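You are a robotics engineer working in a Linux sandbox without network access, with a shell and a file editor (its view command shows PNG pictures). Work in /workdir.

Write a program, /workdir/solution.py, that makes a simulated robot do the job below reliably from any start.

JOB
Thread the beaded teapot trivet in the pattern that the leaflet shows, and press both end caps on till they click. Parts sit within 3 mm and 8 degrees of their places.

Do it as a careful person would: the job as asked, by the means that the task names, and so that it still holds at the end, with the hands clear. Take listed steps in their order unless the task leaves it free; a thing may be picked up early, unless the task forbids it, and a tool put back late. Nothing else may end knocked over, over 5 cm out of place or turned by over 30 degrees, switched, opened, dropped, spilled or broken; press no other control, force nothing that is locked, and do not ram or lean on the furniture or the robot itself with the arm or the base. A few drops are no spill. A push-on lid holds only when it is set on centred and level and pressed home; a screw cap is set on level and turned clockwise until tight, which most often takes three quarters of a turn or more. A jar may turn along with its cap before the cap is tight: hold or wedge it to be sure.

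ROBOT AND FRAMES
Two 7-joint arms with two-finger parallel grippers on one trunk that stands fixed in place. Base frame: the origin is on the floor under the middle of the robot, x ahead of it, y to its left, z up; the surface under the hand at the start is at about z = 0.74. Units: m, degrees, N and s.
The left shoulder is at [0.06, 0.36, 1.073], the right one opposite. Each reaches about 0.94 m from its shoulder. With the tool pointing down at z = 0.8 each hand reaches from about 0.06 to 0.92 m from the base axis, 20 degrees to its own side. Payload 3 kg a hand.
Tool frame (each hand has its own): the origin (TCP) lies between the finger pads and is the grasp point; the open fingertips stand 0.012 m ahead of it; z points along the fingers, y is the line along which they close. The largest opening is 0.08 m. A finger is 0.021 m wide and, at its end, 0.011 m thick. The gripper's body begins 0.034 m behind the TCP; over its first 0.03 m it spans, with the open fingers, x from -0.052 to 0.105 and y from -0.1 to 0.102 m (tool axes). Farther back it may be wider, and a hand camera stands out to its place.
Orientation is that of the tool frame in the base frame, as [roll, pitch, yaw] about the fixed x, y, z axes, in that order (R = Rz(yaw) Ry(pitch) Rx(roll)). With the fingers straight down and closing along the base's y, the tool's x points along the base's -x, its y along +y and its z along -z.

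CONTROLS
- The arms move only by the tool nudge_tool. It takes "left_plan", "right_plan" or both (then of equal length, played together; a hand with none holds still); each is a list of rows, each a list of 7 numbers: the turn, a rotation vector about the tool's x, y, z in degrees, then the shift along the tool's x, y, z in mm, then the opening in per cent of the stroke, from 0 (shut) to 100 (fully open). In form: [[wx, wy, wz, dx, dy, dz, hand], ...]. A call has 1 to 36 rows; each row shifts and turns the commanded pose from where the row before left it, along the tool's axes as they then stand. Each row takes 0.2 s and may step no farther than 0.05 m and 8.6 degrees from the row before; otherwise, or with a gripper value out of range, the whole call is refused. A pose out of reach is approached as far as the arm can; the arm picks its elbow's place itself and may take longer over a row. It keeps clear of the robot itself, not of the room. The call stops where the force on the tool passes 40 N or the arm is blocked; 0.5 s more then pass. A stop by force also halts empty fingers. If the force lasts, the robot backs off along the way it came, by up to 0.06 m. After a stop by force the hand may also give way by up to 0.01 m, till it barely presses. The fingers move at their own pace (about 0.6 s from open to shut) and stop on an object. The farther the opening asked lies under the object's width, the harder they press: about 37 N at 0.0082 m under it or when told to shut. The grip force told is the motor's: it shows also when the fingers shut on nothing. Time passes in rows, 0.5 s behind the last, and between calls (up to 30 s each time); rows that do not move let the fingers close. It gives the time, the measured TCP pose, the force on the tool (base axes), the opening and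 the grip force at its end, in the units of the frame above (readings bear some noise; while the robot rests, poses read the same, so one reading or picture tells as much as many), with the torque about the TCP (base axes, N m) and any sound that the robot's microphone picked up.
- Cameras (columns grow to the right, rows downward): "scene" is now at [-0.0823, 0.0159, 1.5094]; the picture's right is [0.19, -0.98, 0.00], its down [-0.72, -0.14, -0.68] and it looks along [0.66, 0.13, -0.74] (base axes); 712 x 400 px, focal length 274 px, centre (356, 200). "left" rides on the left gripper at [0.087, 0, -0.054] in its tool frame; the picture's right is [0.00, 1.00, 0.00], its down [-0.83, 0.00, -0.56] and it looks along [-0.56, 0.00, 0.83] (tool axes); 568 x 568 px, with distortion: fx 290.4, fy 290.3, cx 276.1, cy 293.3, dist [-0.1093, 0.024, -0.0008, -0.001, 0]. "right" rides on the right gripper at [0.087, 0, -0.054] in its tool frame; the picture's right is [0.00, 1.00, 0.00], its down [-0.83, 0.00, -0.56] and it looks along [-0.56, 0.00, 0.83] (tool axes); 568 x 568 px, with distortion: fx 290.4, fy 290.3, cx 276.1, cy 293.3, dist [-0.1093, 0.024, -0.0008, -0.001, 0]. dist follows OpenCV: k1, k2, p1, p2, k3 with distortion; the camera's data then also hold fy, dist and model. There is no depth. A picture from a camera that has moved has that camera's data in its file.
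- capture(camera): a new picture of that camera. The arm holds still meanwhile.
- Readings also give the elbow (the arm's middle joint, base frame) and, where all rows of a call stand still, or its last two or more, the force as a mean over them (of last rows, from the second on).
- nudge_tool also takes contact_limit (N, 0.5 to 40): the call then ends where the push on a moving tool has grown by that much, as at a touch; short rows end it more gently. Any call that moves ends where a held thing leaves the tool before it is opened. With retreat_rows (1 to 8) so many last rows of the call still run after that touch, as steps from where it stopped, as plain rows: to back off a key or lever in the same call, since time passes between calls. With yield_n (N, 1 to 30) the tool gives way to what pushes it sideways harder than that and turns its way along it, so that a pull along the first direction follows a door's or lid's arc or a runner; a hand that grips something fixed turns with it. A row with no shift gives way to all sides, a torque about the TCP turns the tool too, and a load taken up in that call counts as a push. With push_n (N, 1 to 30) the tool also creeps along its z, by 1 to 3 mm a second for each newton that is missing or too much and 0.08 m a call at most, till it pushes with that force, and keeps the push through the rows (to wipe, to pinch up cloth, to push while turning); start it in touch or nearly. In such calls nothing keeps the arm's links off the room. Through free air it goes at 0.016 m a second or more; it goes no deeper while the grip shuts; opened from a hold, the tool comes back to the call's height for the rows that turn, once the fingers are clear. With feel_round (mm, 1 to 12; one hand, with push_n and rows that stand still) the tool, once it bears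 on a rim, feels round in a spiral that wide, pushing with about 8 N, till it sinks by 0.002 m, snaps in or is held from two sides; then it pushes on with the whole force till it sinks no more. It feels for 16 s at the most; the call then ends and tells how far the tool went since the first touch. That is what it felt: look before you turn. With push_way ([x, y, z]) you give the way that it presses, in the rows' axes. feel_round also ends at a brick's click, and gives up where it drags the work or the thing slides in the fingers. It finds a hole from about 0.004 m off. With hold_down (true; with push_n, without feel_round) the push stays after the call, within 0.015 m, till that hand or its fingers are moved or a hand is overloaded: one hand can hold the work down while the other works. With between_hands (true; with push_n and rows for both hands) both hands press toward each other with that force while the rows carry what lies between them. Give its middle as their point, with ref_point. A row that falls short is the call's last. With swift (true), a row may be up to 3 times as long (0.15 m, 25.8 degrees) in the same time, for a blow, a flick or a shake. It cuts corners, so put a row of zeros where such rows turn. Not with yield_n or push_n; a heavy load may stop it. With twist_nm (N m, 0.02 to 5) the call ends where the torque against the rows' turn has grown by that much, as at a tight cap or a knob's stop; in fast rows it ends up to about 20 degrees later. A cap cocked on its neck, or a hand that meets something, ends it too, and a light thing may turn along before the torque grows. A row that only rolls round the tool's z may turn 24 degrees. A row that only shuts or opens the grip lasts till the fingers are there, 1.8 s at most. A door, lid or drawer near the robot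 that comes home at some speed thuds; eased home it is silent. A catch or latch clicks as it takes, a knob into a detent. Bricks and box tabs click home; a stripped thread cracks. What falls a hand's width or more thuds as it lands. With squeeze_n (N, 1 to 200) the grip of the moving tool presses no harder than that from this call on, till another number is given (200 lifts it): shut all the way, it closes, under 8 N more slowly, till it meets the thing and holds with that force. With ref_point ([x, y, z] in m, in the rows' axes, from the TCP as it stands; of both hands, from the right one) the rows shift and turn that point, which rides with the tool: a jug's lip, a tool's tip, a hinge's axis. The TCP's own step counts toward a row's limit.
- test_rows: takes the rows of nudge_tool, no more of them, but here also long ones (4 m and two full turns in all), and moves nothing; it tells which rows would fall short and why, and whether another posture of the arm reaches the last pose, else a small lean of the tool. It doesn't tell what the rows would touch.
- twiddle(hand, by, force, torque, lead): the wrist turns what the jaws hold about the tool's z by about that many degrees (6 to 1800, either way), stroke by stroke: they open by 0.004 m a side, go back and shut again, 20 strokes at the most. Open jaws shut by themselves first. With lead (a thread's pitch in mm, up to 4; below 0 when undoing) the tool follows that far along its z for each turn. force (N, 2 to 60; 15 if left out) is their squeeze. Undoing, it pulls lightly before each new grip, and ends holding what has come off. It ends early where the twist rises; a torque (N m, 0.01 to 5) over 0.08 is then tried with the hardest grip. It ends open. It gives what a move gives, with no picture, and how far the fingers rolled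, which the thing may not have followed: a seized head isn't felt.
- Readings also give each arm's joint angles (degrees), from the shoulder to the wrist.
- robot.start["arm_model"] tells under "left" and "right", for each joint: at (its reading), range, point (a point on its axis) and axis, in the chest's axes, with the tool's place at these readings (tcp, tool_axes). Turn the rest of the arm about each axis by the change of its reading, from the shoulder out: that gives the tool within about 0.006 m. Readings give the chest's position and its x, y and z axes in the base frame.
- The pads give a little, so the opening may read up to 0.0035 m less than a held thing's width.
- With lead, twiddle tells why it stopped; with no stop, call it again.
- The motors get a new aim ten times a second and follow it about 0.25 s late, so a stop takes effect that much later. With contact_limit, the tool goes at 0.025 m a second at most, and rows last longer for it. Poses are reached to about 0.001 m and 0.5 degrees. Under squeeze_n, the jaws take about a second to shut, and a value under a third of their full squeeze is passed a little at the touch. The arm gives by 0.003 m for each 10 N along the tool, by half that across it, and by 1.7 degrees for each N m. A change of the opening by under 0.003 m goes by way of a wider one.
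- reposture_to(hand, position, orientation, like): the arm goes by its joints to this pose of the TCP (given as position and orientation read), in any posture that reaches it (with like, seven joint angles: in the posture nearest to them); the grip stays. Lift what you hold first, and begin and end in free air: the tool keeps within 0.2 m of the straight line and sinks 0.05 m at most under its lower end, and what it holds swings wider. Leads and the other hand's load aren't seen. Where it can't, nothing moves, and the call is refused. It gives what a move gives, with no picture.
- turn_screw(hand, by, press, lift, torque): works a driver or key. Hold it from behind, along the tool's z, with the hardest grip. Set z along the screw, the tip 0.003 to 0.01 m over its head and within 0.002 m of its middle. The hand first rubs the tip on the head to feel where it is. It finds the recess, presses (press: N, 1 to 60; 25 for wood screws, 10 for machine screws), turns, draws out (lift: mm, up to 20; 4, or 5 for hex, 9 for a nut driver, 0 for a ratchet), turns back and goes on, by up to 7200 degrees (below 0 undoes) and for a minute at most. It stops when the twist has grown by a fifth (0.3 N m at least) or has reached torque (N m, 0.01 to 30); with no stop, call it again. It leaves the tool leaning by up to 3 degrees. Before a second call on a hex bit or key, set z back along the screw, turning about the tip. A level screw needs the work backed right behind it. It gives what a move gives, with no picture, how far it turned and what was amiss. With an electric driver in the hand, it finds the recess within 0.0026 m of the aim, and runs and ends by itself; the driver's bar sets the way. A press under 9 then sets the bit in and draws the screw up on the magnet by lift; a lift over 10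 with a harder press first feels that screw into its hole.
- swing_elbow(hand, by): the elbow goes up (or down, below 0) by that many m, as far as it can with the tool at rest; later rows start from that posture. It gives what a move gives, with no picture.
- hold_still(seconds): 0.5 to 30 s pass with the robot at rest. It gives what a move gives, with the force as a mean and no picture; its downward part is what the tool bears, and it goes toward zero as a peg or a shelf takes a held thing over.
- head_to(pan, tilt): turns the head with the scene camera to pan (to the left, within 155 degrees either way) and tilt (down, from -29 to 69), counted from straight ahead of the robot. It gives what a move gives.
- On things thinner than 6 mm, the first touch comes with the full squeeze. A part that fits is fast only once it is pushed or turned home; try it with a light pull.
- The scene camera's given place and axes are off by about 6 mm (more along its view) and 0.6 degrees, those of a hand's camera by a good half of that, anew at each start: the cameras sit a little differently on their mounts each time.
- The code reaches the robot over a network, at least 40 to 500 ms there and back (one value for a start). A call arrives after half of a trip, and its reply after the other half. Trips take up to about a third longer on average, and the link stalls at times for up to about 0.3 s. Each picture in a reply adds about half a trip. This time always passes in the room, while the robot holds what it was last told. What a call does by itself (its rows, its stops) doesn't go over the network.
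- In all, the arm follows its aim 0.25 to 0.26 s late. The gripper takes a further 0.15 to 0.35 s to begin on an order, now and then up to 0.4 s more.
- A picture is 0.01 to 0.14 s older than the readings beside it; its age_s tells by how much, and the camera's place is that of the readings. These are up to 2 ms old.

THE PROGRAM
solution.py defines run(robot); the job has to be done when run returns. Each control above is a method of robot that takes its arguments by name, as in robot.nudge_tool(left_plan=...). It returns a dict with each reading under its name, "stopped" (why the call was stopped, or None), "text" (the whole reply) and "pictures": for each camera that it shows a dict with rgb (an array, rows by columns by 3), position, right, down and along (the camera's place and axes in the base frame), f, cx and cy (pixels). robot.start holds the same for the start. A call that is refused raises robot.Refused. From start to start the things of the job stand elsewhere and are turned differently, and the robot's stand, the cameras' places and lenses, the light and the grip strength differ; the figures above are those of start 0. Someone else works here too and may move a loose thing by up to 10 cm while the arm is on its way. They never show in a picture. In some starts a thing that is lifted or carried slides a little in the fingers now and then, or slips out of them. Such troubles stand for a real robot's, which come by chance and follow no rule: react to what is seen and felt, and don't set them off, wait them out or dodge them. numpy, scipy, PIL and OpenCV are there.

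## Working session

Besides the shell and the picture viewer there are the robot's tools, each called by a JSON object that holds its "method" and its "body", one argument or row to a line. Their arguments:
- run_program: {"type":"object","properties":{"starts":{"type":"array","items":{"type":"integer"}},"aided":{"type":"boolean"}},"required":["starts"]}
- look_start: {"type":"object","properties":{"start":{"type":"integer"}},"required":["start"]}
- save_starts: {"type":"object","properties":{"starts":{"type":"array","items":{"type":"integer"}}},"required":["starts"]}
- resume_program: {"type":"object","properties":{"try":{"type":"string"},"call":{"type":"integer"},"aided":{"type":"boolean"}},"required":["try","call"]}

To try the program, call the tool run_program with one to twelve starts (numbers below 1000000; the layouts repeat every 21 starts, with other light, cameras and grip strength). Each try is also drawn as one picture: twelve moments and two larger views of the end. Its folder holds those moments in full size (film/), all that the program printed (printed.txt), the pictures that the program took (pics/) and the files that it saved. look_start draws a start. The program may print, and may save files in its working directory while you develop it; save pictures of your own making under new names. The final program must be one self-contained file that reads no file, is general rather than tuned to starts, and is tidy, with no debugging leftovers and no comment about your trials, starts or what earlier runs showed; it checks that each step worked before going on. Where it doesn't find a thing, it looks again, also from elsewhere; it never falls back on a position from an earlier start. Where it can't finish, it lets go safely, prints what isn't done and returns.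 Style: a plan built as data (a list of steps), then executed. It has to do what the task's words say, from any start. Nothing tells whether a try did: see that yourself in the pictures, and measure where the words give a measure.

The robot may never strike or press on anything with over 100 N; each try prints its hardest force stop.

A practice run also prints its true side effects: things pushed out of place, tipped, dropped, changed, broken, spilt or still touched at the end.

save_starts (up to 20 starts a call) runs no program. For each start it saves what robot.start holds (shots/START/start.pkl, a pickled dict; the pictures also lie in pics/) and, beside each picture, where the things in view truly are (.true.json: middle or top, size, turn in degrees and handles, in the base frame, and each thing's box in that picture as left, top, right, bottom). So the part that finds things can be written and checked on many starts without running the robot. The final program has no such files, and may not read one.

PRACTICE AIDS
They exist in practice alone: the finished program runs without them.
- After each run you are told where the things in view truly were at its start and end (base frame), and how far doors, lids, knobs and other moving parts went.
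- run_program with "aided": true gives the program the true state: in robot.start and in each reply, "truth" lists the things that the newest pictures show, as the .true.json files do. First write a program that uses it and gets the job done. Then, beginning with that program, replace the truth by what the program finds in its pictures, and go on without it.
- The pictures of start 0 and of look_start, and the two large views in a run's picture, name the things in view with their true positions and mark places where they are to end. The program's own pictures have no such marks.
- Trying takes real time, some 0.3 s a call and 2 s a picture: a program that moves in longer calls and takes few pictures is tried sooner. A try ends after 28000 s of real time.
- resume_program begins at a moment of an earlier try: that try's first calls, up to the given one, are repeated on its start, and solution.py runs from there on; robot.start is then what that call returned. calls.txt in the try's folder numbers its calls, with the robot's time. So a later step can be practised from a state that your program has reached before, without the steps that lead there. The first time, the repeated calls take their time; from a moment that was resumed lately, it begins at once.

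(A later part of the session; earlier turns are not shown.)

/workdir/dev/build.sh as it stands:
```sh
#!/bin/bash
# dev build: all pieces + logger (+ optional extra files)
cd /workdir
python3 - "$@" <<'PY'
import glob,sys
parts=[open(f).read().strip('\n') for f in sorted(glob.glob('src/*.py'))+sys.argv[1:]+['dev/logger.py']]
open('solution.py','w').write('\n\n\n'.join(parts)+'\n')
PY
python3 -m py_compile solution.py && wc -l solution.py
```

```bash
cd /workdir && cat src/g_grip.py
```

```text
# ---------------------------------------------------------------- choosing grips and places

LEANS = np.array(list(product((0, -8, 8, -15, 15, -22, 22, -28, 28, 36, 44), (0, -7, 7, -14, 14))), float)
YAWS = np.arange(-200.0, 111.0, 10.0)  # of the left hand; the right hand's are their mirror image
THREAD_YAW = -90.0
IMPOSSIBLE = 50.0
FINGER_SPARES = ((0.014, 0.0), (0.007, 0.5))  # how much wider than a part the fingers open, and the cost
LIFTS = (0, 0.0015, 0.003, 0.005)
CARRY_STEP, CLIMB_STEP = 0.015, 0.022
ANY_ELBOW, ELBOW_UP = (-30, 0, 30), (-3, 3)
LYING_TOP = 0.780
# The wrist as rounded slabs: whether one turns with the hand, from where to where it runs along the arm and
# along the wrist's hinge (toward the robot's middle), and half its thickness.
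WRIST_SHAPES = [(True, (0.0, 0.088), (-0.056, 0.046), 0.050), (False, (-0.10, 0.0), (0.030, 0.132), 0.049),
                (False, (-0.30, -0.13), (-0.060, 0.110), 0.058)]
BOX_CORNERS = np.array(list(product((0, 1), repeat=3)))


@dataclass(eq=False)
class Grip:
    """Where a hand takes a part or sets it down, and from what height above that it may come fast."""
    arm: Arm
    pose: np.ndarray
    opening: float
    cost: float
    hover: float = 0.06

    @property
    def above(self):
        return shifted(self.pose, UP * self.hover)

    @property
    def leans(self):
        return np.abs(self.pose[4:]).max() > 3


def room_above_floor(world, poses, boxes):
    """How far the hand could sink before it is too near the board or the table; or go on before the leaflet."""
    corners = boxes[:, BOX_CORNERS, np.arange(3)].reshape(-1, 3)
    points = poses[:, None, :3] + corners @ tool_axes(poses).transpose(0, 2, 1)
    floor = np.where(on_board(world.board, points, -0.001), BOARD_Z, TABLE_Z) + np.where(corners[:, 2] > 0, 0.0012, 0.004)
    return np.minimum(points[..., 2] - floor, world.board[0] + LEAFLET_X - 0.005 - points[..., 0]).min(1)


def room_for_boxes(poses, boxes, obstacles):
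    """How far boxes that ride with the hand stay clear of spheres."""
    if len(poses) > 64:
        return np.concatenate([room_for_boxes(half, boxes, obstacles) for half in np.array_split(poses, 2)])
    obstacles = obstacles[np.linalg.norm(obstacles[:, None, :3] - poses[:, :3], axis=-1).min(1) < 0.22]
    local = ((obstacles[:, :3] - poses[:, None, :3]) @ tool_axes(poses)).astype(np.float32)
    room = np.ones(len(poses))
    for low, high in boxes.astype(np.float32):
        outside = np.maximum(np.maximum(low - local, local - high), 0)
        gaps = np.sqrt(np.einsum("nmi,nmi->nm", outside, outside)) - obstacles[:, 3]
        room = np.minimum(room, gaps.min(1, initial=1.0))
    return room


def room_for_wrist(arm, poses, obstacles, swivel):
    """How far the wrist and the forearm stay clear of spheres, and above all that lies on the board."""
    wrist, forearm, outward = arm.posture(poses, swivel)
    inward = arm.side * np.cross(tool_axes(poses)[..., 2], outward)
    tall = obstacles[obstacles[:, 2] + obstacles[:, 3] > LYING_TOP]
    offsets = tall[:, :3] - wrist[:, None]
    room = wrist[:, 2] + np.minimum(0.132 * inward[:, 2], -0.056 * inward[:, 2]) - 0.05 - LYING_TOP
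    for in_hand, (start, end), (outer, inner), radius in WRIST_SHAPES:
        way = outward if in_hand else forearm
        along, aside, off = (dot(offsets, axis[:, None]) for axis in (way, inward, np.cross(way, inward)))
        radial = np.maximum(np.hypot(along - along.clip(start, end), off) - radius, 0)
        room = np.minimum(room, (np.hypot(radial, aside - aside.clip(outer, inner)) - tall[:, 3]).min(1))
    return room


def room_for_arm(arm, poses, boxes, obstacles, swivels=ANY_ELBOW):
    """How far the hand and the arm stay clear of spheres, with the elbow swung aside by any of these angles."""
    return np.min([room_for_boxes(poses, boxes, obstacles)]
                  + [room_for_wrist(arm, poses, obstacles, swivel) for swivel in swivels], axis=0)


@dataclass
class Site:
    """What a hand has to mind round a part of some width.  Its body must also keep off the spheres `own`."""
    world: World
    arm: Arm
    width: float
    obstacles: np.ndarray
    swivels: tuple = ELBOW_UP
    own: np.ndarray = field(default_factory=lambda: np.zeros((0, 4)))
    spares: tuple = FINGER_SPARES
    leniency: float = 0.0

    def in_reach(self, poses):
        return self.arm.reaches(poses, -self.leniency) & self.arm.reaches(shifted(poses, UP * 0.17), -self.leniency)

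    def strain(self, poses, opening):
        """What it costs that poses leave little room or reach; more than IMPOSSIBLE where they leave none."""
        boxes = hand_boxes(opening, self.width)
        hand = np.minimum(room_for_boxes(poses, boxes, self.obstacles), room_for_boxes(poses, boxes[6:], self.own))
        wrist = np.min([room_for_wrist(self.arm, poses, self.obstacles, swivel) for swivel in self.swivels], axis=0)
        reach = self.arm.max_span - self.arm.joints(poses)[1]
        rooms = np.column_stack([hand, wrist, reach, room_above_floor(self.world, poses, boxes)])
        lack = np.maximum(-rooms - self.leniency, 0).sum(1)
        return np.maximum((0.004, 0.012, 0.012, 0) - rooms, 0) @ (500, 120, 60, 0) + 3000 * lack + IMPOSSIBLE * (lack > 0)

    def best(self, poses, costs):
        """The cheapest of these poses that the arm reaches with room for its open fingers, or None."""
        order = np.argsort(costs)
        order = order[self.in_reach(poses[order])]
        best = Grip(self.arm, None, 0.0, IMPOSSIBLE)
        for spare, extra in self.spares:
            for batch in np.array_split(order, len(order) // 48 + 1):
                if not len(batch) or costs[batch[0]] + extra >= best.cost:
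                    break
                total = costs[batch] + extra + self.strain(poses[batch], self.width + spare)
                if total.min() < best.cost:
                    best = Grip(self.arm, poses[batch[total.argmin()]], self.width + spare, total.min())
        if best.pose is None:
            return None
        boxes = hand_boxes(best.opening)
        while best.hover < 0.15 and room_for_arm(self.arm, best.above[None], boxes, self.obstacles, self.swivels)[0] < 0.007:
            best.hover += 0.03
        return best


def tilts_after(part, axes):
    """For hands with these axes round a part: its tilt once the hand has taken each of the leans."""
    ups = tool_axes(np.column_stack([np.zeros((len(LEANS), 4)), LEANS]))[:, 2]
    cosines = (part.axes[:, 2] @ axes) @ ups.T
    return np.degrees(np.arccos(np.clip(cosines if part.kind is CAP else np.abs(cosines), -1, 1)))


def awkwardness(world, arm, poses):
    """What it costs that the hand is turned and leans, that the arm is parked, and that such grips have failed."""
    costs = np.abs(poses[:, 3:] - (arm.side * THREAD_YAW, 0, 0)) @ (0.003, 0.02, 0.04) + 0.4 * arm.parked
    for earlier in (grip for grip in world.failed if grip.arm is arm):
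        costs += 2 * np.exp(-np.sum(((poses - earlier.pose) / (0.015, 0.015, 0.015, 25, 25, 25)) ** 2, axis=1))
    return costs


def bar_grips(site, bar, may_lean):
    """Poses of a hand across a bar, with their costs."""
    way = bar.axes[:, 0]
    yaws = np.degrees(np.arctan2(way[1], way[0])) + np.arange(-360, 361, 180)
    pitches = np.unique(LEANS[:, 0]) if may_lean else (0,)
    rolls = (0,) if bar.centre[2] > BOARD_Z + 0.002 or not may_lean else (0, -5, 5, -9, 9, -13, 13)
    offsets = np.unique(np.outer((0, 0.02, 0.04, 0.055, 0.066, 0.073) if may_lean else (0, 0.02), (1, -1)))
    yaw, pitch, roll, offset, lift = np.array(list(product(yaws, pitches, rolls, offsets, (*LIFTS, 0.007) if any(rolls) else LIFTS))).T
    poses = np.column_stack([bar.centre + offset[:, None] * way + lift[:, None] * UP, yaw, pitch, roll])
    poses[:, :3] -= (0.014 - bar.upright_size / 2) * tool_axes(poses)[..., 2]
    return poses, (20 if may_lean else 50) * np.abs(offset) + 200 * lift + awkwardness(site.world, site.arm, poses)


def round_grips(site, part, may_lean):
    """Poses of a hand round a bead or cap, with their costs.  Leaning ones are bred from the best of a draw."""
    depth = 0.0055 if part.kind is CAP else 0.003

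    def grips(choices):
        """A choice is yaw, pitch and roll, and where the part's middle lies on the pads."""
        poses = np.column_stack([np.tile(part.centre, (len(choices), 1)), choices[:, :3] * (site.arm.side, 1, 1)])
        axes = tool_axes(poses)
        poses[:, :3] -= choices[:, 3:4] * axes[..., 0] + choices[:, 4:] * axes[..., 2]
        brink = np.maximum(np.abs(choices[:, 3:]) - (0.005, 0.0085), 0).sum(1)
        return poses, (200 * np.hypot(choices[:, 3], choices[:, 4] - depth) + 500 * brink + awkwardness(site.world, site.arm, poses)
                       + 0.04 * tilts_after(part, axes)[:, LEANS[:, 1] == 0].min(1))

    upright = np.array([(yaw, 0, 0, 0, depth + lift) for yaw, lift in product(YAWS, LIFTS) if depth + lift < 0.0086])
    if not may_lean:
        return grips(upright)
    random = np.random.default_rng(len(site.world.failed))
    low, high = np.array([(-200, -30, -22, -0.007, depth), (110, 55, 22, 0.007, 0.013)])
    choices = np.vstack([upright, random.uniform(low, high, (20000, 5))])
    for spread in (0.08, 0.04, 0.02, 0.01, 0.005):
        choices = choices[site.in_reach(grips(choices)[0])][:1500]
        if not len(choices):
            break
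        poses, costs = grips(choices)
        choices = choices[np.argsort(costs + site.strain(poses, site.width + FINGER_SPARES[-1][0]))[:40]]
        offspring = choices + random.normal(0, spread, (14, *choices.shape)) * (high - low)
        choices = np.vstack([choices, *offspring.clip(low, high)])
    return grips(np.vstack([upright, choices]))


def thread_pose(world, arm, step, held, height):
    """The pose that has a held part over its place on the rods, with the hand at this height."""
    pose = np.array([0, 0, 0, arm.side * THREAD_YAW + world.frame[2], 0, 0])
    pose[:3] = world.seated(step).centre - tool_axes(pose) @ held
    return at_height(pose, height)


def threading_arms(world, arms):
    """The arms that reach all the rods with ease."""
    poses = np.array([[*rod_point(world.frame, rod, z), 0, 0, 0] for rod in (0, 3) for z in (0.868, TRAVEL_Z)])
    able = [arm for arm in arms if arm.reaches(poses + [0, 0, 0, arm.side * THREAD_YAW, 0, 0], spare=0.02).all()]
    return able or [min(arms, key=lambda arm: np.linalg.norm(arm.shoulder[:2] - world.frame[:2]))]


def site_of(world, arm, part, obstacles):
    site = Site(world, arm, part.grip_width, obstacles)
    if part.kind.shape == "bar":
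        site.own = part.spheres(0.001)
    return site


def choose_grip(world, arms, part, obstacles, may_lean):
    """The best grip of any of these arms on a part, or None.  A bar on its side has to be tipped over first."""
    if part.kind.shape == "bar" and part.tilt > 60:
        return None
    best = None
    for leaning in (False, True)[:1 + may_lean]:
        sites = [site_of(world, arm, part, obstacles) for arm in arms]
        grips = [site.best(*(bar_grips if part.kind.shape == "bar" else round_grips)(site, part, leaning)) for site in sites]
        best = min(filter(None, grips), key=lambda grip: grip.cost, default=None)
        if best is not None and best.cost < 1.5 and part.is_upright:
            break
    return best


def direct_grip(world, arms, part, obstacles):
    """A grip with which a part can go straight on to the rods, or None."""
    return choose_grip(world, threading_arms(world, arms), part, obstacles, False) if part.is_upright else None


def in_the_way(world, arms, part):
    """The loose part that most hinders the best grip on a part; None if no grip is to be had anyway."""
    grip = choose_grip(world, arms, part, world.obstacles(None, loose=False), True)
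    if grip is None:
        return None
    boxes = hand_boxes(grip.opening, part.grip_width)
    return min(world.without(part).parts, key=lambda other: room_for_boxes(grip.pose[None], boxes, other.spheres(0))[0], default=None)


def same_grip(world, grip, before, part):
    """A grip that was chosen for a part as it was seen before, on that part as it is seen now; or None."""
    turn = 0.0
    if part.kind.shape == "bar":
        turn = np.degrees(np.arcsin(np.cross(before.axes[:, 0], part.axes[:, 0])[2] * np.sign(before.axes[:, 0] @ part.axes[:, 0])))
    offset = Rotation.from_euler("z", turn, degrees=True).apply(grip.pose[:3] - before.centre)
    site = site_of(world, grip.arm, part, world.obstacles(part))
    site.leniency = 0.001
    return site.best(np.array([[*(part.centre + offset), *(grip.pose[3:] + (turn, 0, 0))]]), np.zeros(1))


def fingertip_poses(points, angles, fingers):
    """Poses with these angles in which the lowest edge of one open finger (1 or -1) is at these points."""
    poses = np.column_stack([points, angles])
    axes = tool_axes(poses)
    tips = np.column_stack([-0.0085 * np.sign(axes[:, 2, 0].round(3)), fingers * (STROKE / 2 + 0.006), np.full(len(poses), FINGERTIP)])
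    return shifted(poses, -np.einsum("nij,nj->ni", axes, tips))


def choose_touch(world, arms, tips, costs, shift, avoid=np.zeros((0, 4))):
    """The best pose of an open hand with a fingertip at one of these points, from which it can shift; or None."""
    obstacles, touches = world.obstacles(None), []
    for arm in arms:
        choices = np.array(list(product(range(len(tips)), arm.side * YAWS, range(-28, 45, 4), (0,), (1, -1))))
        number = choices[:, 0].astype(int)
        poses = fingertip_poses(tips[number], choices[:, 1:4], choices[:, 4])
        site = Site(world, arm, STROKE, obstacles, spares=((0.0, 0.0),))
        keep = site.in_reach(poses) & site.in_reach(shifted(poses, shift))
        if keep.any():
            poses, total = poses[keep], costs[number[keep]] + awkwardness(world, arm, poses[keep])
            total += sum(site.strain(shifted(poses, shift * share), STROKE) for share in (0.5, 1))
            site.obstacles = np.concatenate([obstacles, avoid])
            touches.append(site.best(poses, total))
    return min(filter(None, touches), key=lambda touch: touch.cost, default=None)


def pushed(bar, offset, shift):
    """How a bar comes to lie when it is pushed sideways at some distance from its middle."""
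    way = bar.axes[:, 0]
    turned = unit(way + shift * offset / (offset ** 2 + BAR_LENGTH ** 2 / 12))
    centre = bar.centre + offset * (way - turned) + shift - UP * (bar.upright_size - bar.kind.height) / 2
    return Part(bar.kind, centre, bar_axes(turned))


def choose_push(world, arms, bar):
    """Where a finger goes down beside a bar, its shift from there, and how the bar will lie; or None.

    A flat bar is slid toward the nearer shoulder.  One on its side is tipped over, by a push near its top.
    """
    world = world.without(bar)
    obstacles = world.obstacles(None)
    standing = obstacles[obstacles[:, 2] > BOARD_Z + 0.001]
    tree, sideways, options = KDTree(standing[:, :2]), unit(np.cross(UP, bar.axes[:, 0])), []
    shoulder = min((arm.shoulder for arm in arms), key=lambda place: np.linalg.norm(place - bar.centre))
    way = sideways * np.sign(sideways @ (shoulder - bar.centre))
    flat = bar.tilt < 30
    for offset, way in product(np.linspace(-0.06, 0.06, 7), (way,) if flat else (way, -way)):
        for length in np.arange(0.02, 0.081, 0.02) if flat else (0.02,):
            moved = pushed(bar, offset * flat, length * way)
            distance, nearest = tree.query(moved.spheres(0)[:, :2])
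            if (distance - standing[nearest, 3]).min() < 0.005 or not on_board(world.board, moved.centre, 0.01):
                break
            grip = choose_grip(world, arms, moved, obstacles, True)
            cost = 20 * np.linalg.norm(shoulder - moved.centre) + 10 * (length + abs(offset)) + (grip.cost if grip else 8)
            options.append((cost, offset, way, (length + 0.004) * way + UP * (0.0 if flat else 0.008), moved))
    for _, offset, way, shift, moved in sorted(options, key=lambda option: option[0]):
        gaps, heights = np.array(list(product((0.006, 0.010, 0.015), (0.003, 0.006) if flat else (0.014,)))).T
        tips = bar.centre + offset * bar.axes[:, 0] - (gaps[:, None] + bar.grip_width / 2) * way
        tips[:, 2] = BOARD_Z + heights
        if touch := choose_touch(world, arms, tips, 100 * (gaps + heights), shift, bar.spheres(0)):
            return touch, shift, moved
    return None


def choose_lane(world, arms, part):
    """The arm that sweeps a part along the gap behind the board, and from where to where.

    A round part goes to the place before a shoulder; a bar, till its end is past the board's right corner.
    """
    is_bar = part.kind.shape == "bar"
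    arm = arms[1] if is_bar or part.centre[1] < 0 else arms[0]
    goal = world.board[1] - BOARD_HALF[1] + 0.035 if is_bar else np.clip(arm.shoulder[1], *(world.board[1] + (-0.38, 0.38)))
    start, end = (np.array([part.centre[0] + 0.004, y - arm.side * (part.size[0] / 2 + room), TABLE_Z + 0.009])
                  for y, room in ((part.centre[1], 0.028), (goal, 0.011)))
    return arm, start, end


def choose_stick(world, arm, bars):
    """One of these bars, and a slanting grip at its end that makes it a stick to reach out with; or None."""
    options = []
    for bar in bars:
        site = site_of(world, arm, bar, world.obstacles(bar))
        poses, costs = bar_grips(site, bar, True)
        ahead = dot(bar.centre - poses[:, :3], tool_axes(poses)[..., 0])
        usable = (poses[:, 4] > 30) & (poses[:, 5] == 0) & (ahead > 0.036) & (ahead < 0.053)
        if grip := site.best(poses[usable], costs[usable]):
            options.append((bar, grip))
    return min(options, key=lambda option: option[1].cost, default=None)


def choose_sweep(world, arm, stick, start, end):
    """The pose that has the low edge of a held bar's free end at a point, and lets it go on to another; or None."""
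    way, face = (axis * np.sign(axis[2]) for axis in stick.axes[:, ::2].T)
    tip = stick.centre + way * BAR_LENGTH / 2 + face * stick.kind.height / 2
    turn, pitch = np.array(list(product(range(-35, 36, 5), range(0, 23, 2)))).T
    poses = np.column_stack([np.tile(start, (len(turn), 1)), arm.side * (turn - 180), pitch, 0 * turn])
    axes = tool_axes(poses)
    poses[:, :3] -= axes @ tip
    site = Site(world, arm, stick.kind.width, world.obstacles(None), (-15, 0, 15), spares=((0.0, 0.0),))
    costs = 0.03 * np.abs(turn - 5) + 0.05 * pitch + IMPOSSIBLE * ((axes @ way)[:, 2] > -0.37)
    for share in np.linspace(0.2, 1, 5):
        later = shifted(poses, share * (end - start))
        costs += site.strain(later, site.width) / 5 + IMPOSSIBLE * ~site.in_reach(later)
    return site.best(poses, costs)


def carried(held, pose):
    """A part that is given in the tool frame, with the hand at this pose."""
    axes = tool_axes(pose)
    return Part(held.kind, pose[:3] + axes @ held.centre, axes @ held.axes)


def choose_spot(world, arms, arm, held, avoid=()):
    """Where and how to set a held part down, as upright as can be and easy to take from there; or None."""
    obstacles = np.concatenate([world.obstacles(None, finished=True), spheres(avoid, 0.03)])
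    tree = KDTree(obstacles[:, :2])
    spots = plane_grid(world.board - BOARD_HALF + 0.03, world.board + BOARD_HALF - 0.029, 0.0, 0.015).reshape(-1, 3)
    on_side = held.grip_width_in_hand != held.kind.width
    tilts = tilts_after(Part(held.kind, held.centre, held.axes[:, [0, 2, 1]]) if on_side else held, np.eye(3)) + 0.05 * np.abs(LEANS[:, 1])
    reach = np.linspace(-1, 1, 9)[:, None] * (BAR_LENGTH / 2 - 0.008) if held.kind.shape == "bar" else np.zeros((1, 1))
    for number in np.argsort(tilts)[:12]:
        poses, costs = [], []
        for yaw in arm.side * YAWS[2::3]:
            if held.kind.shape == "bar":
                yaw = round(yaw / 30) * 30
            pose = np.array([0, 0, 0, yaw, *LEANS[number]])
            part = carried(held, pose)
            points = (spots[:, None] + reach * part.axes[:, 0])[..., :2]
            distance, nearest = tree.query(points)
            free = (distance - obstacles[nearest, 3]).min(1) - held.kind.width / 2
            edge = (BOARD_HALF - np.abs(points - world.board)).min((1, 2))
            place = spots - part.centre + UP * (BOARD_Z + part.upright_size / 2 + 0.003)
            cost = (30 * np.maximum(0.03 - free, 0) + 15 * np.maximum(0.09 - edge, 0) + 0.002 * abs(yaw - arm.pose[3])
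                    + 2 * np.linalg.norm(place[:, :2] - arm.pose[:2], axis=1))
            usable = (free > 0.008) & (edge > 0.025)
            poses.append(np.column_stack([place, np.tile(pose[3:], (len(place), 1))])[usable])
            costs.append(cost[usable])
        poses, costs = np.concatenate(poses), np.concatenate(costs)
        lying = poses[:, :3] + tool_axes(poses) @ held.centre
        handy = np.any([other.reaches(np.column_stack([lying, np.tile([other.side * THREAD_YAW, 0, 0], (len(lying), 1))]), 0.025)
                        for other in threading_arms(world, arms)], axis=0)
        costs += 5 * ~handy
        if tilts[number] > 20 or on_side:  # it has to be turned further, so the hand needs room to lean
            costs += 15 * np.maximum(0.25 - np.linalg.norm(lying[:, :2] - world.frame[:2], axis=1), 0)
            costs += 15 * np.maximum(np.min([np.linalg.norm(lying - other.shoulder, axis=1) for other in arms], axis=0) - 0.72, 0)
        fallback = None
        for _ in range(25):
            spot = Site(world, arm, held.grip_width_in_hand, obstacles, ANY_ELBOW).best(poses, costs)
            if spot is None:
                break
            part = carried(held, spot.pose)
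            part.axes = bar_axes(unit(part.axes[:, 0] * [1, 1, 0])) if held.kind.shape == "bar" else np.eye(3)
            again = direct_grip(world, arms, part, obstacles)
            if again is not None and again.cost < 1.6:
                return spot
            fallback = fallback or spot
            keep = (np.linalg.norm(poses[:, :3] - spot.pose[:3], axis=1) > 0.025) | (np.abs(poses[:, 3] - spot.pose[3]) > 100)
            poses, costs = poses[keep], costs[keep]
        if fallback is not None:
            return fallback
    return None


def low_path(world, arm, held, goal, lowest):
    """Poses that take a held part to a pose, slowly and as low as can be, so that it stays near if it slips."""
    half = np.abs(held.axes) @ held.size / 2
    droop = 0.01 + 0.4 * (half[0] + abs(held.centre[0])) if held.kind.shape == "bar" else 0.0
    boxes = np.concatenate([hand_boxes(arm.gap), [[held.centre - half, held.centre + half + droop * UP]]])
    obstacles = world.obstacles(None)
    for pull in (0.0, 0.03, 0.06, 0.10, 0.15):  # near the end of its reach the hand has to come in before it turns
        corners = np.array([arm.pose, *(shifted(pose, pull * arm.inward(pose)) for pose in (arm.pose, goal)), goal])
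        changes = np.diff(corners, axis=0)
        counts = np.ceil(np.maximum(np.hypot(*changes[:, :2].T) / CARRY_STEP, np.abs(changes[:, 3:]).sum(1) / 7.5))
        track = np.vstack([np.linspace(start, start + change, int(count), endpoint=False)
                           for start, change, count in zip(corners, changes, counts)] + [goal])
        rows = np.arange(len(track))
        needed = np.full(len(track), lowest)
        for height in np.arange(lowest, 0.99, 0.01):
            poses = at_height(track, height)
            free = (room_for_arm(arm, poses, boxes, obstacles) > 0.008) & (room_above_floor(world, poses, boxes[:-1]) > 0)
            needed[~free] = height + 0.01
        needed[-1] = goal[2] if goal[2] > 0.89 else max(needed[-1], goal[2])
        track[:, 2] = (needed - CLIMB_STEP * np.abs(rows[:, None] - rows)).max(1)
        if arm.reaches(track, spare=-0.003, least_bend=5).all():
            break
    note('path', len(track), pull, np.round(track[:, 2] * 1000).astype(int))
    return np.vstack([arm.line_to(track[0], CLIMB_STEP)[:-1], track, track[-1]])
```

```bash
cd /workdir && sed -n 1,310p src/h_job.py
```

```text
# ---------------------------------------------------------------- doing the job

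# Views of one half of the board: x and y from its middle, yaw, pitch and distance (for the left hand).
SURVEY = [(0.02, 0.24, 0, 12, 0.30), (0.0, 0.22, -85, 0, 0.29), (0.0, 0.24, -165, 0, 0.27), (0.0, 0.22, 60, 5, 0.27),
          (0.15, 0.10, -10, -10, 0.24), (-0.08, 0.06, -30, 15, 0.27)]
SEARCH = [(0.20, 0.28, -20, 15, 0.22), (0.20, 0.05, -60, 10, 0.22), (0.05, 0.04, -100, 0, 0.24),
          (-0.10, 0.10, -120, 0, 0.24), (-0.10, 0.34, -60, 0, 0.24), (0.08, 0.42, 20, 0, 0.26)]
ROD_VIEWS = (-50, 45, -130)
ATTEMPTS = 15


class Job:
    """The robot's skills for this job; each raises Trouble where it did not work."""

    def __init__(self, robot):
        self.robot = robot
        self.arms = [Arm(robot, "left"), Arm(robot, "right")]
        self.world = None
        self.held = None  # the part in the hand, in the tool frame
        self.board_colour = {}
        self.not_found = set()
        self.offered = None  # the last step whose part was lowered to the rods

    # ------------------------------------------------------------ looking

    def use(self, arm):
        for other in self.arms:
            if other is not arm:
                self.arm = other
                other.park()
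        self.arm = arm
        return arm

    def look(self):
        view = self.arm.look()
        self.board_colour[self.arm] = view.balance(self.world.board, self.board_colour.get(self.arm))
        view.blockers = [self.world.trivet_box()]
        return view

    def look_from(self, pose):
        self.arm.opening = STROKE
        self.arm.travel(pose)
        return self.look()

    def sweep(self, arm, stations):
        self.use(arm)
        poses = [arm.viewpoint(np.array([*(self.world.board + (x, arm.side * y)), BOARD_Z]), arm.side * yaw, pitch, distance, 0.95)
                 for x, y, yaw, pitch, distance in stations]
        return [self.look_from(pose) for pose in poses if pose is not None]

    def find_board(self):
        views = [View(picture) for picture in self.robot.start["pictures"].values()]
        for pan in (0, 25, -25, None):
            board = find_board(views, 0.004)
            if board is not None:
                self.world = World(board)
                return
            if pan is not None:
                self.robot.head_to(pan=pan, tilt=45)
                views.append(View(self.robot.capture(camera="scene")["pictures"]["scene"]))
        raise Trouble("the work board is not in sight")

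    def survey(self):
        """Looks the board over with each hand, finds how the cameras sit, and then where everything is."""
        world, views = self.world, []
        for arm in reversed(self.arms):
            own, sightings = [], []
            for stations in (SURVEY, SEARCH):
                new = self.sweep(arm, stations)
                own += new
                sightings += [s for view in new for s in find_round_parts(view, world.board, world.in_jig, BEAD_KINDS)]
                if (mount := calibrate(sightings, world.board)) is not None:
                    break
            else:
                raise Trouble(f"the {arm.name} camera sees too few beads")
            arm.mount = mount
            note('mount', arm.name, mount * 1000, len(sightings))
            for view in own:
                view.set_mount(mount)
            views += own
        board = find_board(views, 0.002)
        if board is None:
            raise Trouble("the work board is not in sight")
        self.world = World(board)
        self.find_rods(0.008)
        for view in views:
            view.blockers = [self.world.trivet_box()]
        self.world.notice(views)
        note_world(self.world)

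    def rod_view(self, yaw, height, slant=22):
        """A picture of the rods, or of what is on them at this height."""
        arm = self.arm
        pose = arm.viewpoint(np.array([*self.world.frame[:2], height]), arm.side * yaw, 0, 0.19, slant=slant)
        if pose is None:
            raise Trouble("the rods are out of reach")
        view = self.look_from(pose)
        view.blockers = []
        return view

    def find_rods(self, search):
        world = self.world
        if self.arm not in threading_arms(world, self.arms):
            self.use(threading_arms(world, self.arms)[0])
        frame = fit_frame([self.rod_view(yaw, 0.84) for yaw in ROD_VIEWS], world.frame, world.covered(), search)
        if frame is None:
            raise Trouble("the rods are not where the jig should hold them")
        world.frame = frame

    def close_views(self, point, count):
        """Up to so many poses from which a camera sees a place from near by, each from another side."""
        world = self.world
        obstacles = world.obstacles(None)
        for arm in sorted(self.arms, key=lambda arm: np.linalg.norm(arm.shoulder - point)):
            choices = np.array(list(product(arm.side * YAWS[::2], (0, -15, 15, -30, 30), (0.15, 0.19, 0.24), (0.4, 0.6))))
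            poses = np.column_stack([np.zeros((len(choices), 3)), choices[:, :2], np.zeros(len(choices))])
            axes = tool_axes(poses)
            sights = np.column_stack([-choices[:, 3], 0 * choices[:, 3], np.sqrt(1 - choices[:, 3] ** 2)])
            rays = np.einsum("nij,nj->ni", axes, sights)
            poses[:, :3] = point - rays * choices[:, 2:3] - axes @ CAMERA_PLACE
            usable = (arm.reaches(poses, 0.005) & arm.reaches(at_height(poses, TRAVEL_Z), 0.005) & (poses[:, 2] > 0.80)
                      & (rays[:, 2] < -0.55) & ~crosses_box(point, point - rays * 0.25, world.trivet_box() + [[-0.01], [0.01]]))
            poses, rays, costs = poses[usable], rays[usable], 8 * choices[usable, 2] - rays[usable, 2]
            chosen = []
            while len(chosen) < count and len(poses) and costs.min() < 5:
                best = costs.argmin()
                if room_for_arm(arm, poses[best][None], hand_boxes(STROKE), obstacles)[0] > 0.012:
                    chosen.append(poses[best])
                    costs = costs + 3 * np.maximum(1 - angle_between(rays, rays[best]) / 70, 0)
                costs[best] = np.inf
            if chosen:
                return arm, sorted(chosen, key=lambda pose: pose[3])
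        raise Trouble("a part lies where no camera gets near it")

    def look_round(self, point):
        arm, poses = self.close_views(point, 3)
        self.use(arm)
        views = [self.look_from(pose) for pose in poses]
        self.world.notice(views)
        return views

    def inspect(self, part):
        """Looks at a bead or cap from several sides, to be sure that it is one, of its place and of how it lies."""
        part.inspected = True
        views = self.look_round(part.centre)
        part.inspected = True
        if part in self.world.parts and part.trust < 0.5:
            self.world.parts.remove(part)
        elif part in self.world.parts:
            part.judge_axis(views)
            note('inspected', part.kind.name, part.centre, part.axes[:, 2], part.tilt, part.trust)

    def search(self, kind):
        """Looks for missing parts of a kind: where one was last known, at doubtful ones, then all over the board."""
        world = self.world
        note('search', kind.name)
        if kind in world.last_place:
            with suppress(Trouble):
                self.look_round(world.last_place.pop(kind))
        arms = sorted(self.arms, key=lambda arm: arm.parked)
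        for sweep in [None, *product((SEARCH, SURVEY), arms)]:
            if sweep is not None:
                world.notice(self.sweep(sweep[1], sweep[0]))
            for part in sorted(world.parts, key=lambda p: -p.trust):
                if part.kind is kind and part.trust <= 0.9 and not part.inspected and kind in world.missing():
                    self.inspect(part)
            if kind not in world.missing():
                self.not_found.discard(kind)
                return
        self.not_found.add(kind)

    def take_stock(self, needed=None):
        """Searches for whatever is missing; again for a kind that was not found before, once it is needed."""
        for kind in self.world.missing():
            if kind not in self.not_found or kind is needed and not self.world.loose(kind):
                self.search(kind)
        if needed is not None and not self.world.loose(needed):
            raise DeadEnd(f"no {needed.name} is to be found")

    def look_at_held(self):
        """Measures how the part sits in the fingers, and objects if it has moved too far to be threaded."""
        held = self.held
        view = self.look()
        view.blockers = []
        centre, axes = view.from_tool(held.centre), view.tool_axes @ held.axes
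        if held.kind.shape == "bar":
            holes = sight_holes(view, held.kind, centre, axes, 0.003)
            if holes:
                centre, axes, holes = fit_bar(held.kind, centre, axes, holes, np.array([0.002, 0.0005, 0.001, 2.0, 1.0]))
            steady = len(holes) >= 2 and angle_between(axes[:, 2], UP) < 2.5
            note('held bar', held.centre * 1000, (view.to_tool(centre) - held.centre) * 1000, len(holes), angle_between(axes[:, 2], UP), axes[:, 0])
        else:
            sighting = fit_outline(view, held.kind, centre)
            distance = (centre - view.place) @ sighting.ray
            if held.kind is CAP:
                axis, score = cap_axis(centre, [view])
                level = score < 12
            else:
                axis, score = bead_axis(held.kind, view.place + sighting.ray * distance, [view])
                level = score < 0.25 or angle_between(axis, UP) < 20
            steady = (level and sighting.support > 0.6 and sighting.miss(centre) < 0.002
                      and abs(sighting.distance / distance - 0.96) < 0.08 and blob_score(view, held.kind, sighting.point) > 0.1)
            note('held', held.kind.name, held.centre * 1000, 'miss', round(sighting.miss(centre) * 1000, 2), np.array([sighting.distance / distance, sighting.support, blob_score(view, held.kind, sighting.point), angle_between(axis, UP), score]))
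            centre = view.place + sighting.ray * distance
        if not steady:
            raise Trouble(f"the {held.kind.name} has moved in the fingers")
        held.centre = view.to_tool(centre)

    def is_seated(self, step, view):
        """Whether a picture shows the bead or cap of this step in its place."""
        part = self.world.seated(step)
        sighting = fit_outline(view, part.kind, part.centre)
        note('seat', step, (sighting.point - part.centre) * 1000, round(sighting.miss(part.centre) * 1000, 2), sighting.support, blob_score(view, part.kind, part.centre))
        return sighting.miss(part.centre) < 0.003 and blob_score(view, part.kind, sighting.point) > 0.2

    def seat_views(self, step):
        for yaw in (-35, 10, -60):
            yield self.rod_view(yaw, seat_of(step), 35)

    def bar_heights(self, step):
        """How far the ends of this step's bar are above their seat, or None if it is not on the rods."""
        seen = []
        for view in self.seat_views(step):
            heights = bar_end_heights(view, PATTERN[step][0], self.world.frame, seat_of(step))
            note('bar ends', heights)
            if None not in heights:
                if max(heights) < 0.004:
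                    return np.array(heights)
                seen.append(heights)
        return np.median(seen, axis=0) if len(seen) > 1 else None

    def confirm_seated(self, step):
        """Whether the part of this step is in its place; a bar that has stuck aslant is pressed down first."""
        if PATTERN[step][0].shape != "bar":
            return any(self.is_seated(step, view) for view in self.seat_views(step))
        for _ in range(4):
            heights = self.bar_heights(step)
            if heights is None or heights.max() < 0.004:
                return heights is not None
            self.ease_down(step, heights)
        return False

    # ------------------------------------------------------------ handling loose parts

    def pick(self, part, grip):
        """Takes a part after a look from close above it; false if that look calls for another plan."""
        world, arm = self.world, self.use(grip.arm)
        for _ in range(3):
            before = Part(part.kind, part.centre, part.axes)
            arm.opening = grip.opening
            arm.travel(grip.above, grip.leans)
            view = self.look()
            world.notice([view])
            if part not in world.parts:
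                return False
            if part.kind.shape != "bar" and not part.inspected:
                part.judge_axis([view])
                if part.kind is CAP or not part.is_upright or part.seen_in != view.name:
                    self.inspect(part)
                    return False
            grip = same_grip(world, grip, before, part)
            if grip is None:
                return False
            if np.all(np.abs(arm.pose - at_height(grip.pose, arm.pose[2])) < (0.012, 0.012, 1, 9, 1, 1)):
                break
        else:
            raise Trouble(f"the {part.kind.name} keeps moving")
        note('pick', part.kind.name, part.centre, arm.name, grip.pose, grip.opening, round(grip.cost, 2), grip.hover, 'err', arm.error * 1000)
        world.failed.append(grip)
        arm.opening = grip.opening
        goal = arm.aim(grip.pose)
        arm.go(at_height(goal, arm.pose[2]), 0.008)
        if not arm.move(goal, 0.005, contact_limit=4) and arm.true_place()[2] > grip.pose[2] + 0.002:
            raise Trouble(f"the fingers met something on the way to the {part.kind.name}")
        arm.set_opening(0, FIRM if part.kind.shape == "bar" else GENTLE)
        note('gap', arm.gap)
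        widths = (part.kind.width, part.kind.height) if part.kind.shape == "bar" and part.tilt > 30 else (part.kind.width,)
        width = next((width for width in widths if -0.004 < arm.gap - width < 0.002), None)
        if width is None:
            arm.set_opening(grip.opening)
            world.forget(part)
            raise Trouble(f"the fingers did not close on the {part.kind.name}")
        axes = tool_axes(arm.pose)
        self.held = Part(part.kind, (part.centre - arm.true_place()) @ axes, axes.T @ part.axes)
        self.held.square_in_hand(width)
        world.failed.remove(grip)
        world.parts.remove(part)
        return True

    def carry(self, goal):
        arm = self.arm
        for lowest in (0.80, 0.87, 0.94):
            arrived = arm.follow(low_path(self.world, arm, self.held, goal, lowest))
            if not self.holds():
                raise Trouble(f"the {self.held.kind.name} slipped out")
            if arrived:
                return
            if not arm.reply["stopped"]:
                arm.raise_elbow()
        raise Trouble(f"the {self.held.kind.name} could not be carried there")

    def release(self, opening):
        self.arm.set_opening(opening)
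        self.held = None

    def holds(self):
        return self.held is not None and self.arm.gap > 0.008 and "left the tool" not in str(self.arm.reply["stopped"])

    def set_down(self, avoid=()):
```

```bash
cd /workdir && sed -n 311,600p src/h_job.py
```

```text
        """Sets the held part down on a free spot, as upright as the hand can lean, and looks at it there."""
        world, arm, held = self.world, self.arm, self.held
        taken = list(avoid)
        for last in (False, False, True):
            spot = choose_spot(world, self.arms, arm, held, taken)
            if spot is None:
                raise Trouble(f"there is no room for the {held.kind.name}")
            note('spot', spot.pose, round(spot.cost, 2))
            self.carry(shifted(spot.pose, UP * 0.02))
            goal = arm.aim(spot.pose)
            if arm.move(shifted(goal, UP * 0.009), 0.005, contact_limit=6 if held.kind.shape == "bar" else 3) or last:
                break
            if not self.holds():
                raise Trouble(f"the {held.kind.name} slipped out")
            taken.append(spot.pose[:3])
        if not arm.reply["stopped"]:
            arm.move(shifted(goal, -UP * 0.006), 0.0015, contact_limit=5 if held.kind.shape == "bar" else 2.5)
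        note('down', (arm.true_place() - spot.pose[:3]) * 1000, arm.reply['stopped'], arm.reading('contact_force'))
        self.release(spot.opening)
        part = carried(held, shifted(spot.pose, -UP * 0.003))
        part.settle()
        world.parts.append(part)
        arm.go(spot.above, 0.012)
        world.notice([self.look()])

    def push(self, bar, start, shift, moved):
        """Slides or tips a bar with a fingertip."""
        world, arm = self.world, self.use(start.arm)
        note('push', bar.kind.name, bar.centre, bar.axes[:, 0], arm.name, start.pose, start.cost, shift)
        world.failed.append(start)
        arm.opening = start.opening
        arm.travel(start.above, start.leans)
        place = bar.centre
        world.notice([self.look()])
        if bar not in world.parts or np.linalg.norm(bar.centre - place) > 0.004:
            return
        pose = arm.aim(shifted(start.pose, bar.centre - place))
        if not arm.move(pose, 0.004, contact_limit=2) and arm.true_place()[2] > start.pose[2] + 0.003:
            raise Trouble(f"the fingers did not get down beside the {bar.kind.name}")
        arm.move(shifted(pose, shift), 0.004, contact_limit=6)
        note('pushed', arm.true_place() - start.pose[:3], arm.reply['stopped'])
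        arm.go(shifted(arm.pose, UP * 0.03 - 0.003 * unit(shift)), 0.01)
        bar.centre, bar.axes = moved.centre, moved.axes
        self.look_round(bar.centre)
        note('now', [(p.centre, p.axes[:, 0]) for p in world.parts if p.kind is bar.kind], moved.centre, moved.axes[:, 0])
        if np.linalg.norm(bar.centre - place) > 0.01:
            world.failed.remove(start)

    def rake(self, part):
        """Takes one step toward sweeping a part along the gap behind the board, with a bar for a stick."""
        world = self.world
        arm, start, end = choose_lane(world, self.arms, part)
        lane = line(start, end, 0.02)
        others = [other for other in world.without(part).parts if on_board(world.board, other.centre)]
        near = [other for other in others if np.linalg.norm(other.spheres(0)[:, None, :2] - lane[:, :2], axis=-1).min() < 0.075]
        bars = [other for other in others if other.kind.shape == "bar" and other.is_upright]
        if (end - start)[1] * arm.side < 0.04 or not bars:
            raise DeadEnd(f"no hand gets at the {part.kind.name}")
        if near or not (stick := choose_stick(world, arm, bars)):
            self.relocate((near or bars)[0], np.vstack([lane, lane - (0.045, 0, 0)]), 1)
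        elif self.pick(*stick):
            try:
                self.sweep_along(part, start, end)
            finally:
                self.set_down(lane)

    def sweep_along(self, part, start, end):
        """Moves the free end of the held bar from one point to another, and with it a part."""
        world, arm = self.world, self.arm
        sweep = choose_sweep(world.without(part), arm, self.held, start, end)
        if sweep is None:
            raise DeadEnd(f"not even a bar gets at the {part.kind.name}")
        note('rake', part.kind.name, part.centre, start, end, sweep.pose, sweep.cost, self.held.centre)
        self.carry(shifted(sweep.pose, UP * 0.04))
        self.look()
        pose = arm.aim(sweep.pose)
        if arm.move(pose, 0.004, contact_limit=2):
            arm.move(shifted(pose, end - start), 0.005, contact_limit=5)
        note('raked', arm.true_place() - sweep.pose[:3], arm.reply['stopped'], arm.reading('contact_force'))
        part.centre = part.centre + [0, arm.side * max(abs(arm.pose[1] - pose[1]) - 0.017, 0), 0]
        world.forget(part)
        arm.go(shifted(arm.pose, [0, -0.005 * arm.side, 0.04]), 0.01)

    def relocate(self, part, avoid=(), depth=0):
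        """Takes one step toward having a part upright where it is easy to take; with a neighbour, if that is in the way."""
        world = self.world
        is_bar = part.kind.shape == "bar"
        if not (is_bar or part.inspected or on_board(world.board, part.centre) and part.is_upright):
            self.inspect(part)
        elif grip := choose_grip(world, self.arms, part, world.obstacles(part), True):
            if self.pick(part, grip):
                self.set_down(avoid)
        else:
            for skill, *arguments in self.remedies(part, depth):
                with suppress(DeadEnd):
                    skill(*arguments)
                    return
            raise DeadEnd(f"no hand gets at the {part.kind.name}")

    def remedies(self, part, depth):
        """What may help where no hand can take a part, the simplest first."""
        world = self.world
        round_it = plane_grid(part.centre - 0.12, part.centre + 0.121, BOARD_Z, 0.04).reshape(-1, 3)
        if depth < 2 and (other := in_the_way(world, self.arms, part)):
            yield self.relocate, other, round_it, depth + 1
        if depth == 0 and 0 < part.centre[0] - world.board[0] - BOARD_HALF[0] < 0.028:
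            yield self.rake, part
        if part.kind.shape == "bar" and (way := choose_push(world, self.arms, part)):
            yield self.push, part, *way
        for other in sorted(world.without(part).parts, key=part.distance_to):
            if depth < 2 and other.distance_to(part) < 0.06:
                yield self.relocate, other, round_it, depth + 1

    def is_awkward(self, part):
        """Whether the finished trivet would be in the way of taking a part, or it takes a leaning hand."""
        world = self.world
        if world.distance_to_rods(part) < 0.085:
            return direct_grip(world, self.arms, part, world.obstacles(part, finished=True)) is None
        obstacles = world.obstacles(None, finished=True, loose=False)
        return not part.is_upright or choose_grip(world, self.arms, part, obstacles, False) is None

    def make_room(self):
        """Moves the awkward parts to good places while the rods are still bare."""
        left = []
        for _ in range(40):
            self.take_stock()
            part = next((part for part in self.world.all_loose() if part not in left and self.is_awkward(part)), None)
            if part is None:
                return
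            try:
                self.relocate(part)
            except DeadEnd:
                left.append(part)

    def fetch(self, kind):
        """Ends with an upright part of this kind in a hand that reaches the rods."""
        world = self.world
        for _ in range(16):
            self.take_stock(kind)
            parts = world.loose(kind)
            grips = [(grip, part) for part in parts if (grip := direct_grip(world, self.arms, part, world.obstacles(part)))]
            if grips:
                grip, part = min(grips, key=lambda pair: pair[0].cost + 3 * world.distance_to_rods(pair[1]))
                if self.pick(part, grip):
                    return
            else:
                grips = [choose_grip(world, self.arms, part, world.obstacles(part), True) for part in parts]
                self.relocate(parts[np.argmin([grip.cost if grip else IMPOSSIBLE for grip in grips])])
        raise Trouble(f"no {kind.name} would stand upright within reach")

    # ------------------------------------------------------------ building the trivet

    def bring_over_rods(self, step):
        """Fetches the part of a step, looks at it beside the rods, and holds it just above their tips."""
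        kind, rod = PATTERN[step]
        self.fetch(kind)
        world, arm, held = self.world, self.arm, self.held
        height = (ROD_TIPS.max() if rod is None else ROD_TIPS[rod]) + 0.008 + kind.height / 2 + held.centre[2]
        aside = np.array([-0.054 if arm.pose[0] < world.frame[0] - 0.03 else 0.054, 0.0, 0.0])
        self.carry(shifted(thread_pose(world, arm, step, held.centre, height + 0.002), aside))
        for _ in range(2 if kind.shape == "bar" else 1):
            self.look_at_held()
            arm.go(arm.aim(thread_pose(world, arm, step, held.centre, height)), 0.012)

    def thread(self, step):
        """Lowers a part on to the rods and lets it slide home."""
        kind, rod = PATTERN[step]
        self.bring_over_rods(step)
        arm, held = self.arm, self.held
        tip = ROD_TIPS.min() if rod is None else ROD_TIPS[rod]
        height = max(0.874 if tip > 0.89 else 0.868, seat_of(step) + held.centre[2] + 0.0015)
        self.offered, arm.clicks = step, 0
        arm.move(arm.aim(thread_pose(self.world, arm, step, held.centre, height)), 0.003, contact_limit=6 if rod is None else 4)
        entered = (ROD_TIPS.max() if rod is None else tip) - (arm.true_place()[2] - held.centre[2] - kind.height / 2)
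        note('thread', step, round(entered * 1000, 1), arm.reply['stopped'], arm.reading('contact_force'))
        if entered < 0.006 and self.holds():
            raise Trouble(f"the {kind.name} did not go on")
        self.release(kind.width + 0.010)
        arm.rise(0.015)

    def ease_down(self, step, heights):
        """Presses the higher end of a bar on the rods down with a fingertip."""
        bar = self.world.seated(step)
        offsets = np.array([0.036, 0.066, 0.072]) * (1 if heights[0] > heights[1] else -1)
        tips = bar.centre + offsets[:, None] * bar.axes[:, 0] + UP * bar.kind.height / 2
        touch = choose_touch(self.world, self.arms, tips, np.array([0.5, 0.0, 0.5]), UP * (heights.max() + 0.01))
        if touch is None:
            raise DeadEnd(f"the {bar.kind.name} has stuck where no finger gets at it")
        note('ease', heights, touch.arm.name, touch.pose, touch.cost)
        arm = self.use(touch.arm)
        arm.opening = touch.opening
        arm.travel(at_height(touch.pose, TRAVEL_Z), touch.leans)
        arm.centre_elbow()
        self.look()
        arm.move(arm.aim(touch.pose), 0.004, contact_limit=5)
        note('eased', (arm.true_place() - touch.pose[:3]) * 1000, arm.reply['stopped'])
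        arm.rise(0.012)
        self.use(self.arm if self.arm in threading_arms(self.world, self.arms) else threading_arms(self.world, self.arms)[0])

    def fit(self, step):
        """One step of the leaflet, with a look to see that the part is in its place."""
        if self.offered == step:
            with suppress(Trouble):
                self.find_rods(0.004)
        if self.offered != step or not self.confirm_seated(step):
            self.offered = None
            self.thread(step)
            if not self.confirm_seated(step):
                raise Trouble(f"the {PATTERN[step][0].name} is not in its place")
        self.offered = None
        self.world.done = step + 1

    def press_cap(self, step):
        """Presses a cap home with the shut fingers, and listens for its click."""
        arm = self.arm
        over = thread_pose(self.world, arm, step, np.zeros(3), seat_of(step) + CAP_PROFILE[-1, 1] + FINGERTIP)
        arm.opening = 0.0
        arm.travel(at_height(over, TRAVEL_Z))
        self.look()
        arm.move(arm.aim(shifted(over, -UP * 0.004)), 0.003, contact_limit=2)
        note('touch', (arm.true_place() - over[:3]) * 1000, arm.reading('contact_force'))
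        if arm.true_place()[2] > over[2] + 0.005:
            raise Trouble("the end cap sits too high")
        arm.press(22)
        if not arm.clicks:
            raise Trouble("the end cap did not click")
        if not self.confirm_seated(step):
            raise DeadEnd("the end cap is not in its place")

    def recover(self):
        """Frees the hand after trouble: a part that it still holds is set down on the board."""
        arm = self.arm
        if self.held is not None and not self.holds():
            self.world.last_place[self.held.kind] = np.array([*arm.pose[:2], BOARD_Z + 0.01])
            self.held = None
        if self.held is not None:
            self.set_down()
        arm.rise(0.012)

    def retire(self):
        """Takes both hands clear of the work; what could not be set down on a good spot is lowered where it is."""
        if self.holds():
            self.arm.move(at_height(self.arm.pose, TABLE_Z + FINGERTIP), 0.004, contact_limit=3)
            self.release(self.arm.gap + 0.012)
        for arm in sorted(self.arms, key=lambda arm: arm is not self.arm):
            arm.park()


def make_plan(job):
    """The job as a list of steps: what each achieves, and the skill and arguments that do it."""
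    plan = [("find the work board", job.find_board, ()),
            ("find the rods and the parts", job.survey, ()),
            ("make room round the rods", job.make_room, ())]
    for step, (kind, rod) in enumerate(PATTERN):
        where = "all rods" if rod is None else f"rod {rod + 1}"
        plan.append((f"put the {kind.name} on {where} (part {step + 1} of {len(PATTERN)})", job.fit, (step,)))
        if kind is CAP:
            plan.append((f"press the {kind.name} on {where} till it clicks", job.press_cap, (step,)))
    return plan


def carry_out(job, skill, arguments):
    """Tries a step till it works; returns the last trouble if it never does."""
    trouble = None
    for _ in range(ATTEMPTS):
        try:
            if trouble is not None:
                job.recover()
            skill(*arguments)
            return None
        except (Trouble, job.robot.Refused) as problem:
            trouble = problem
            note('TROUBLE', problem, job.arm.pose); print('T', job.world.done, str(problem)[:70])
            if isinstance(problem, DeadEnd):
                break
    return trouble


def run(robot):
    job = Job(robot)
    for name, skill, arguments in make_plan(job):
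        trouble = carry_out(job, skill, arguments)
        if trouble is not None:
            print(f"Not done: could not {name}, nor any later step: {trouble}.")
            carry_out(job, job.recover, ())
            break
    else:
        print("The trivet is threaded and both end caps are on.")
    carry_out(job, job.retire, ())
```

```bash
cd /workdir && dev/build.sh && cp -r src /tmp/src_v6 && cp -r src dev/src_v6
```

```text
2261 solution.py
```

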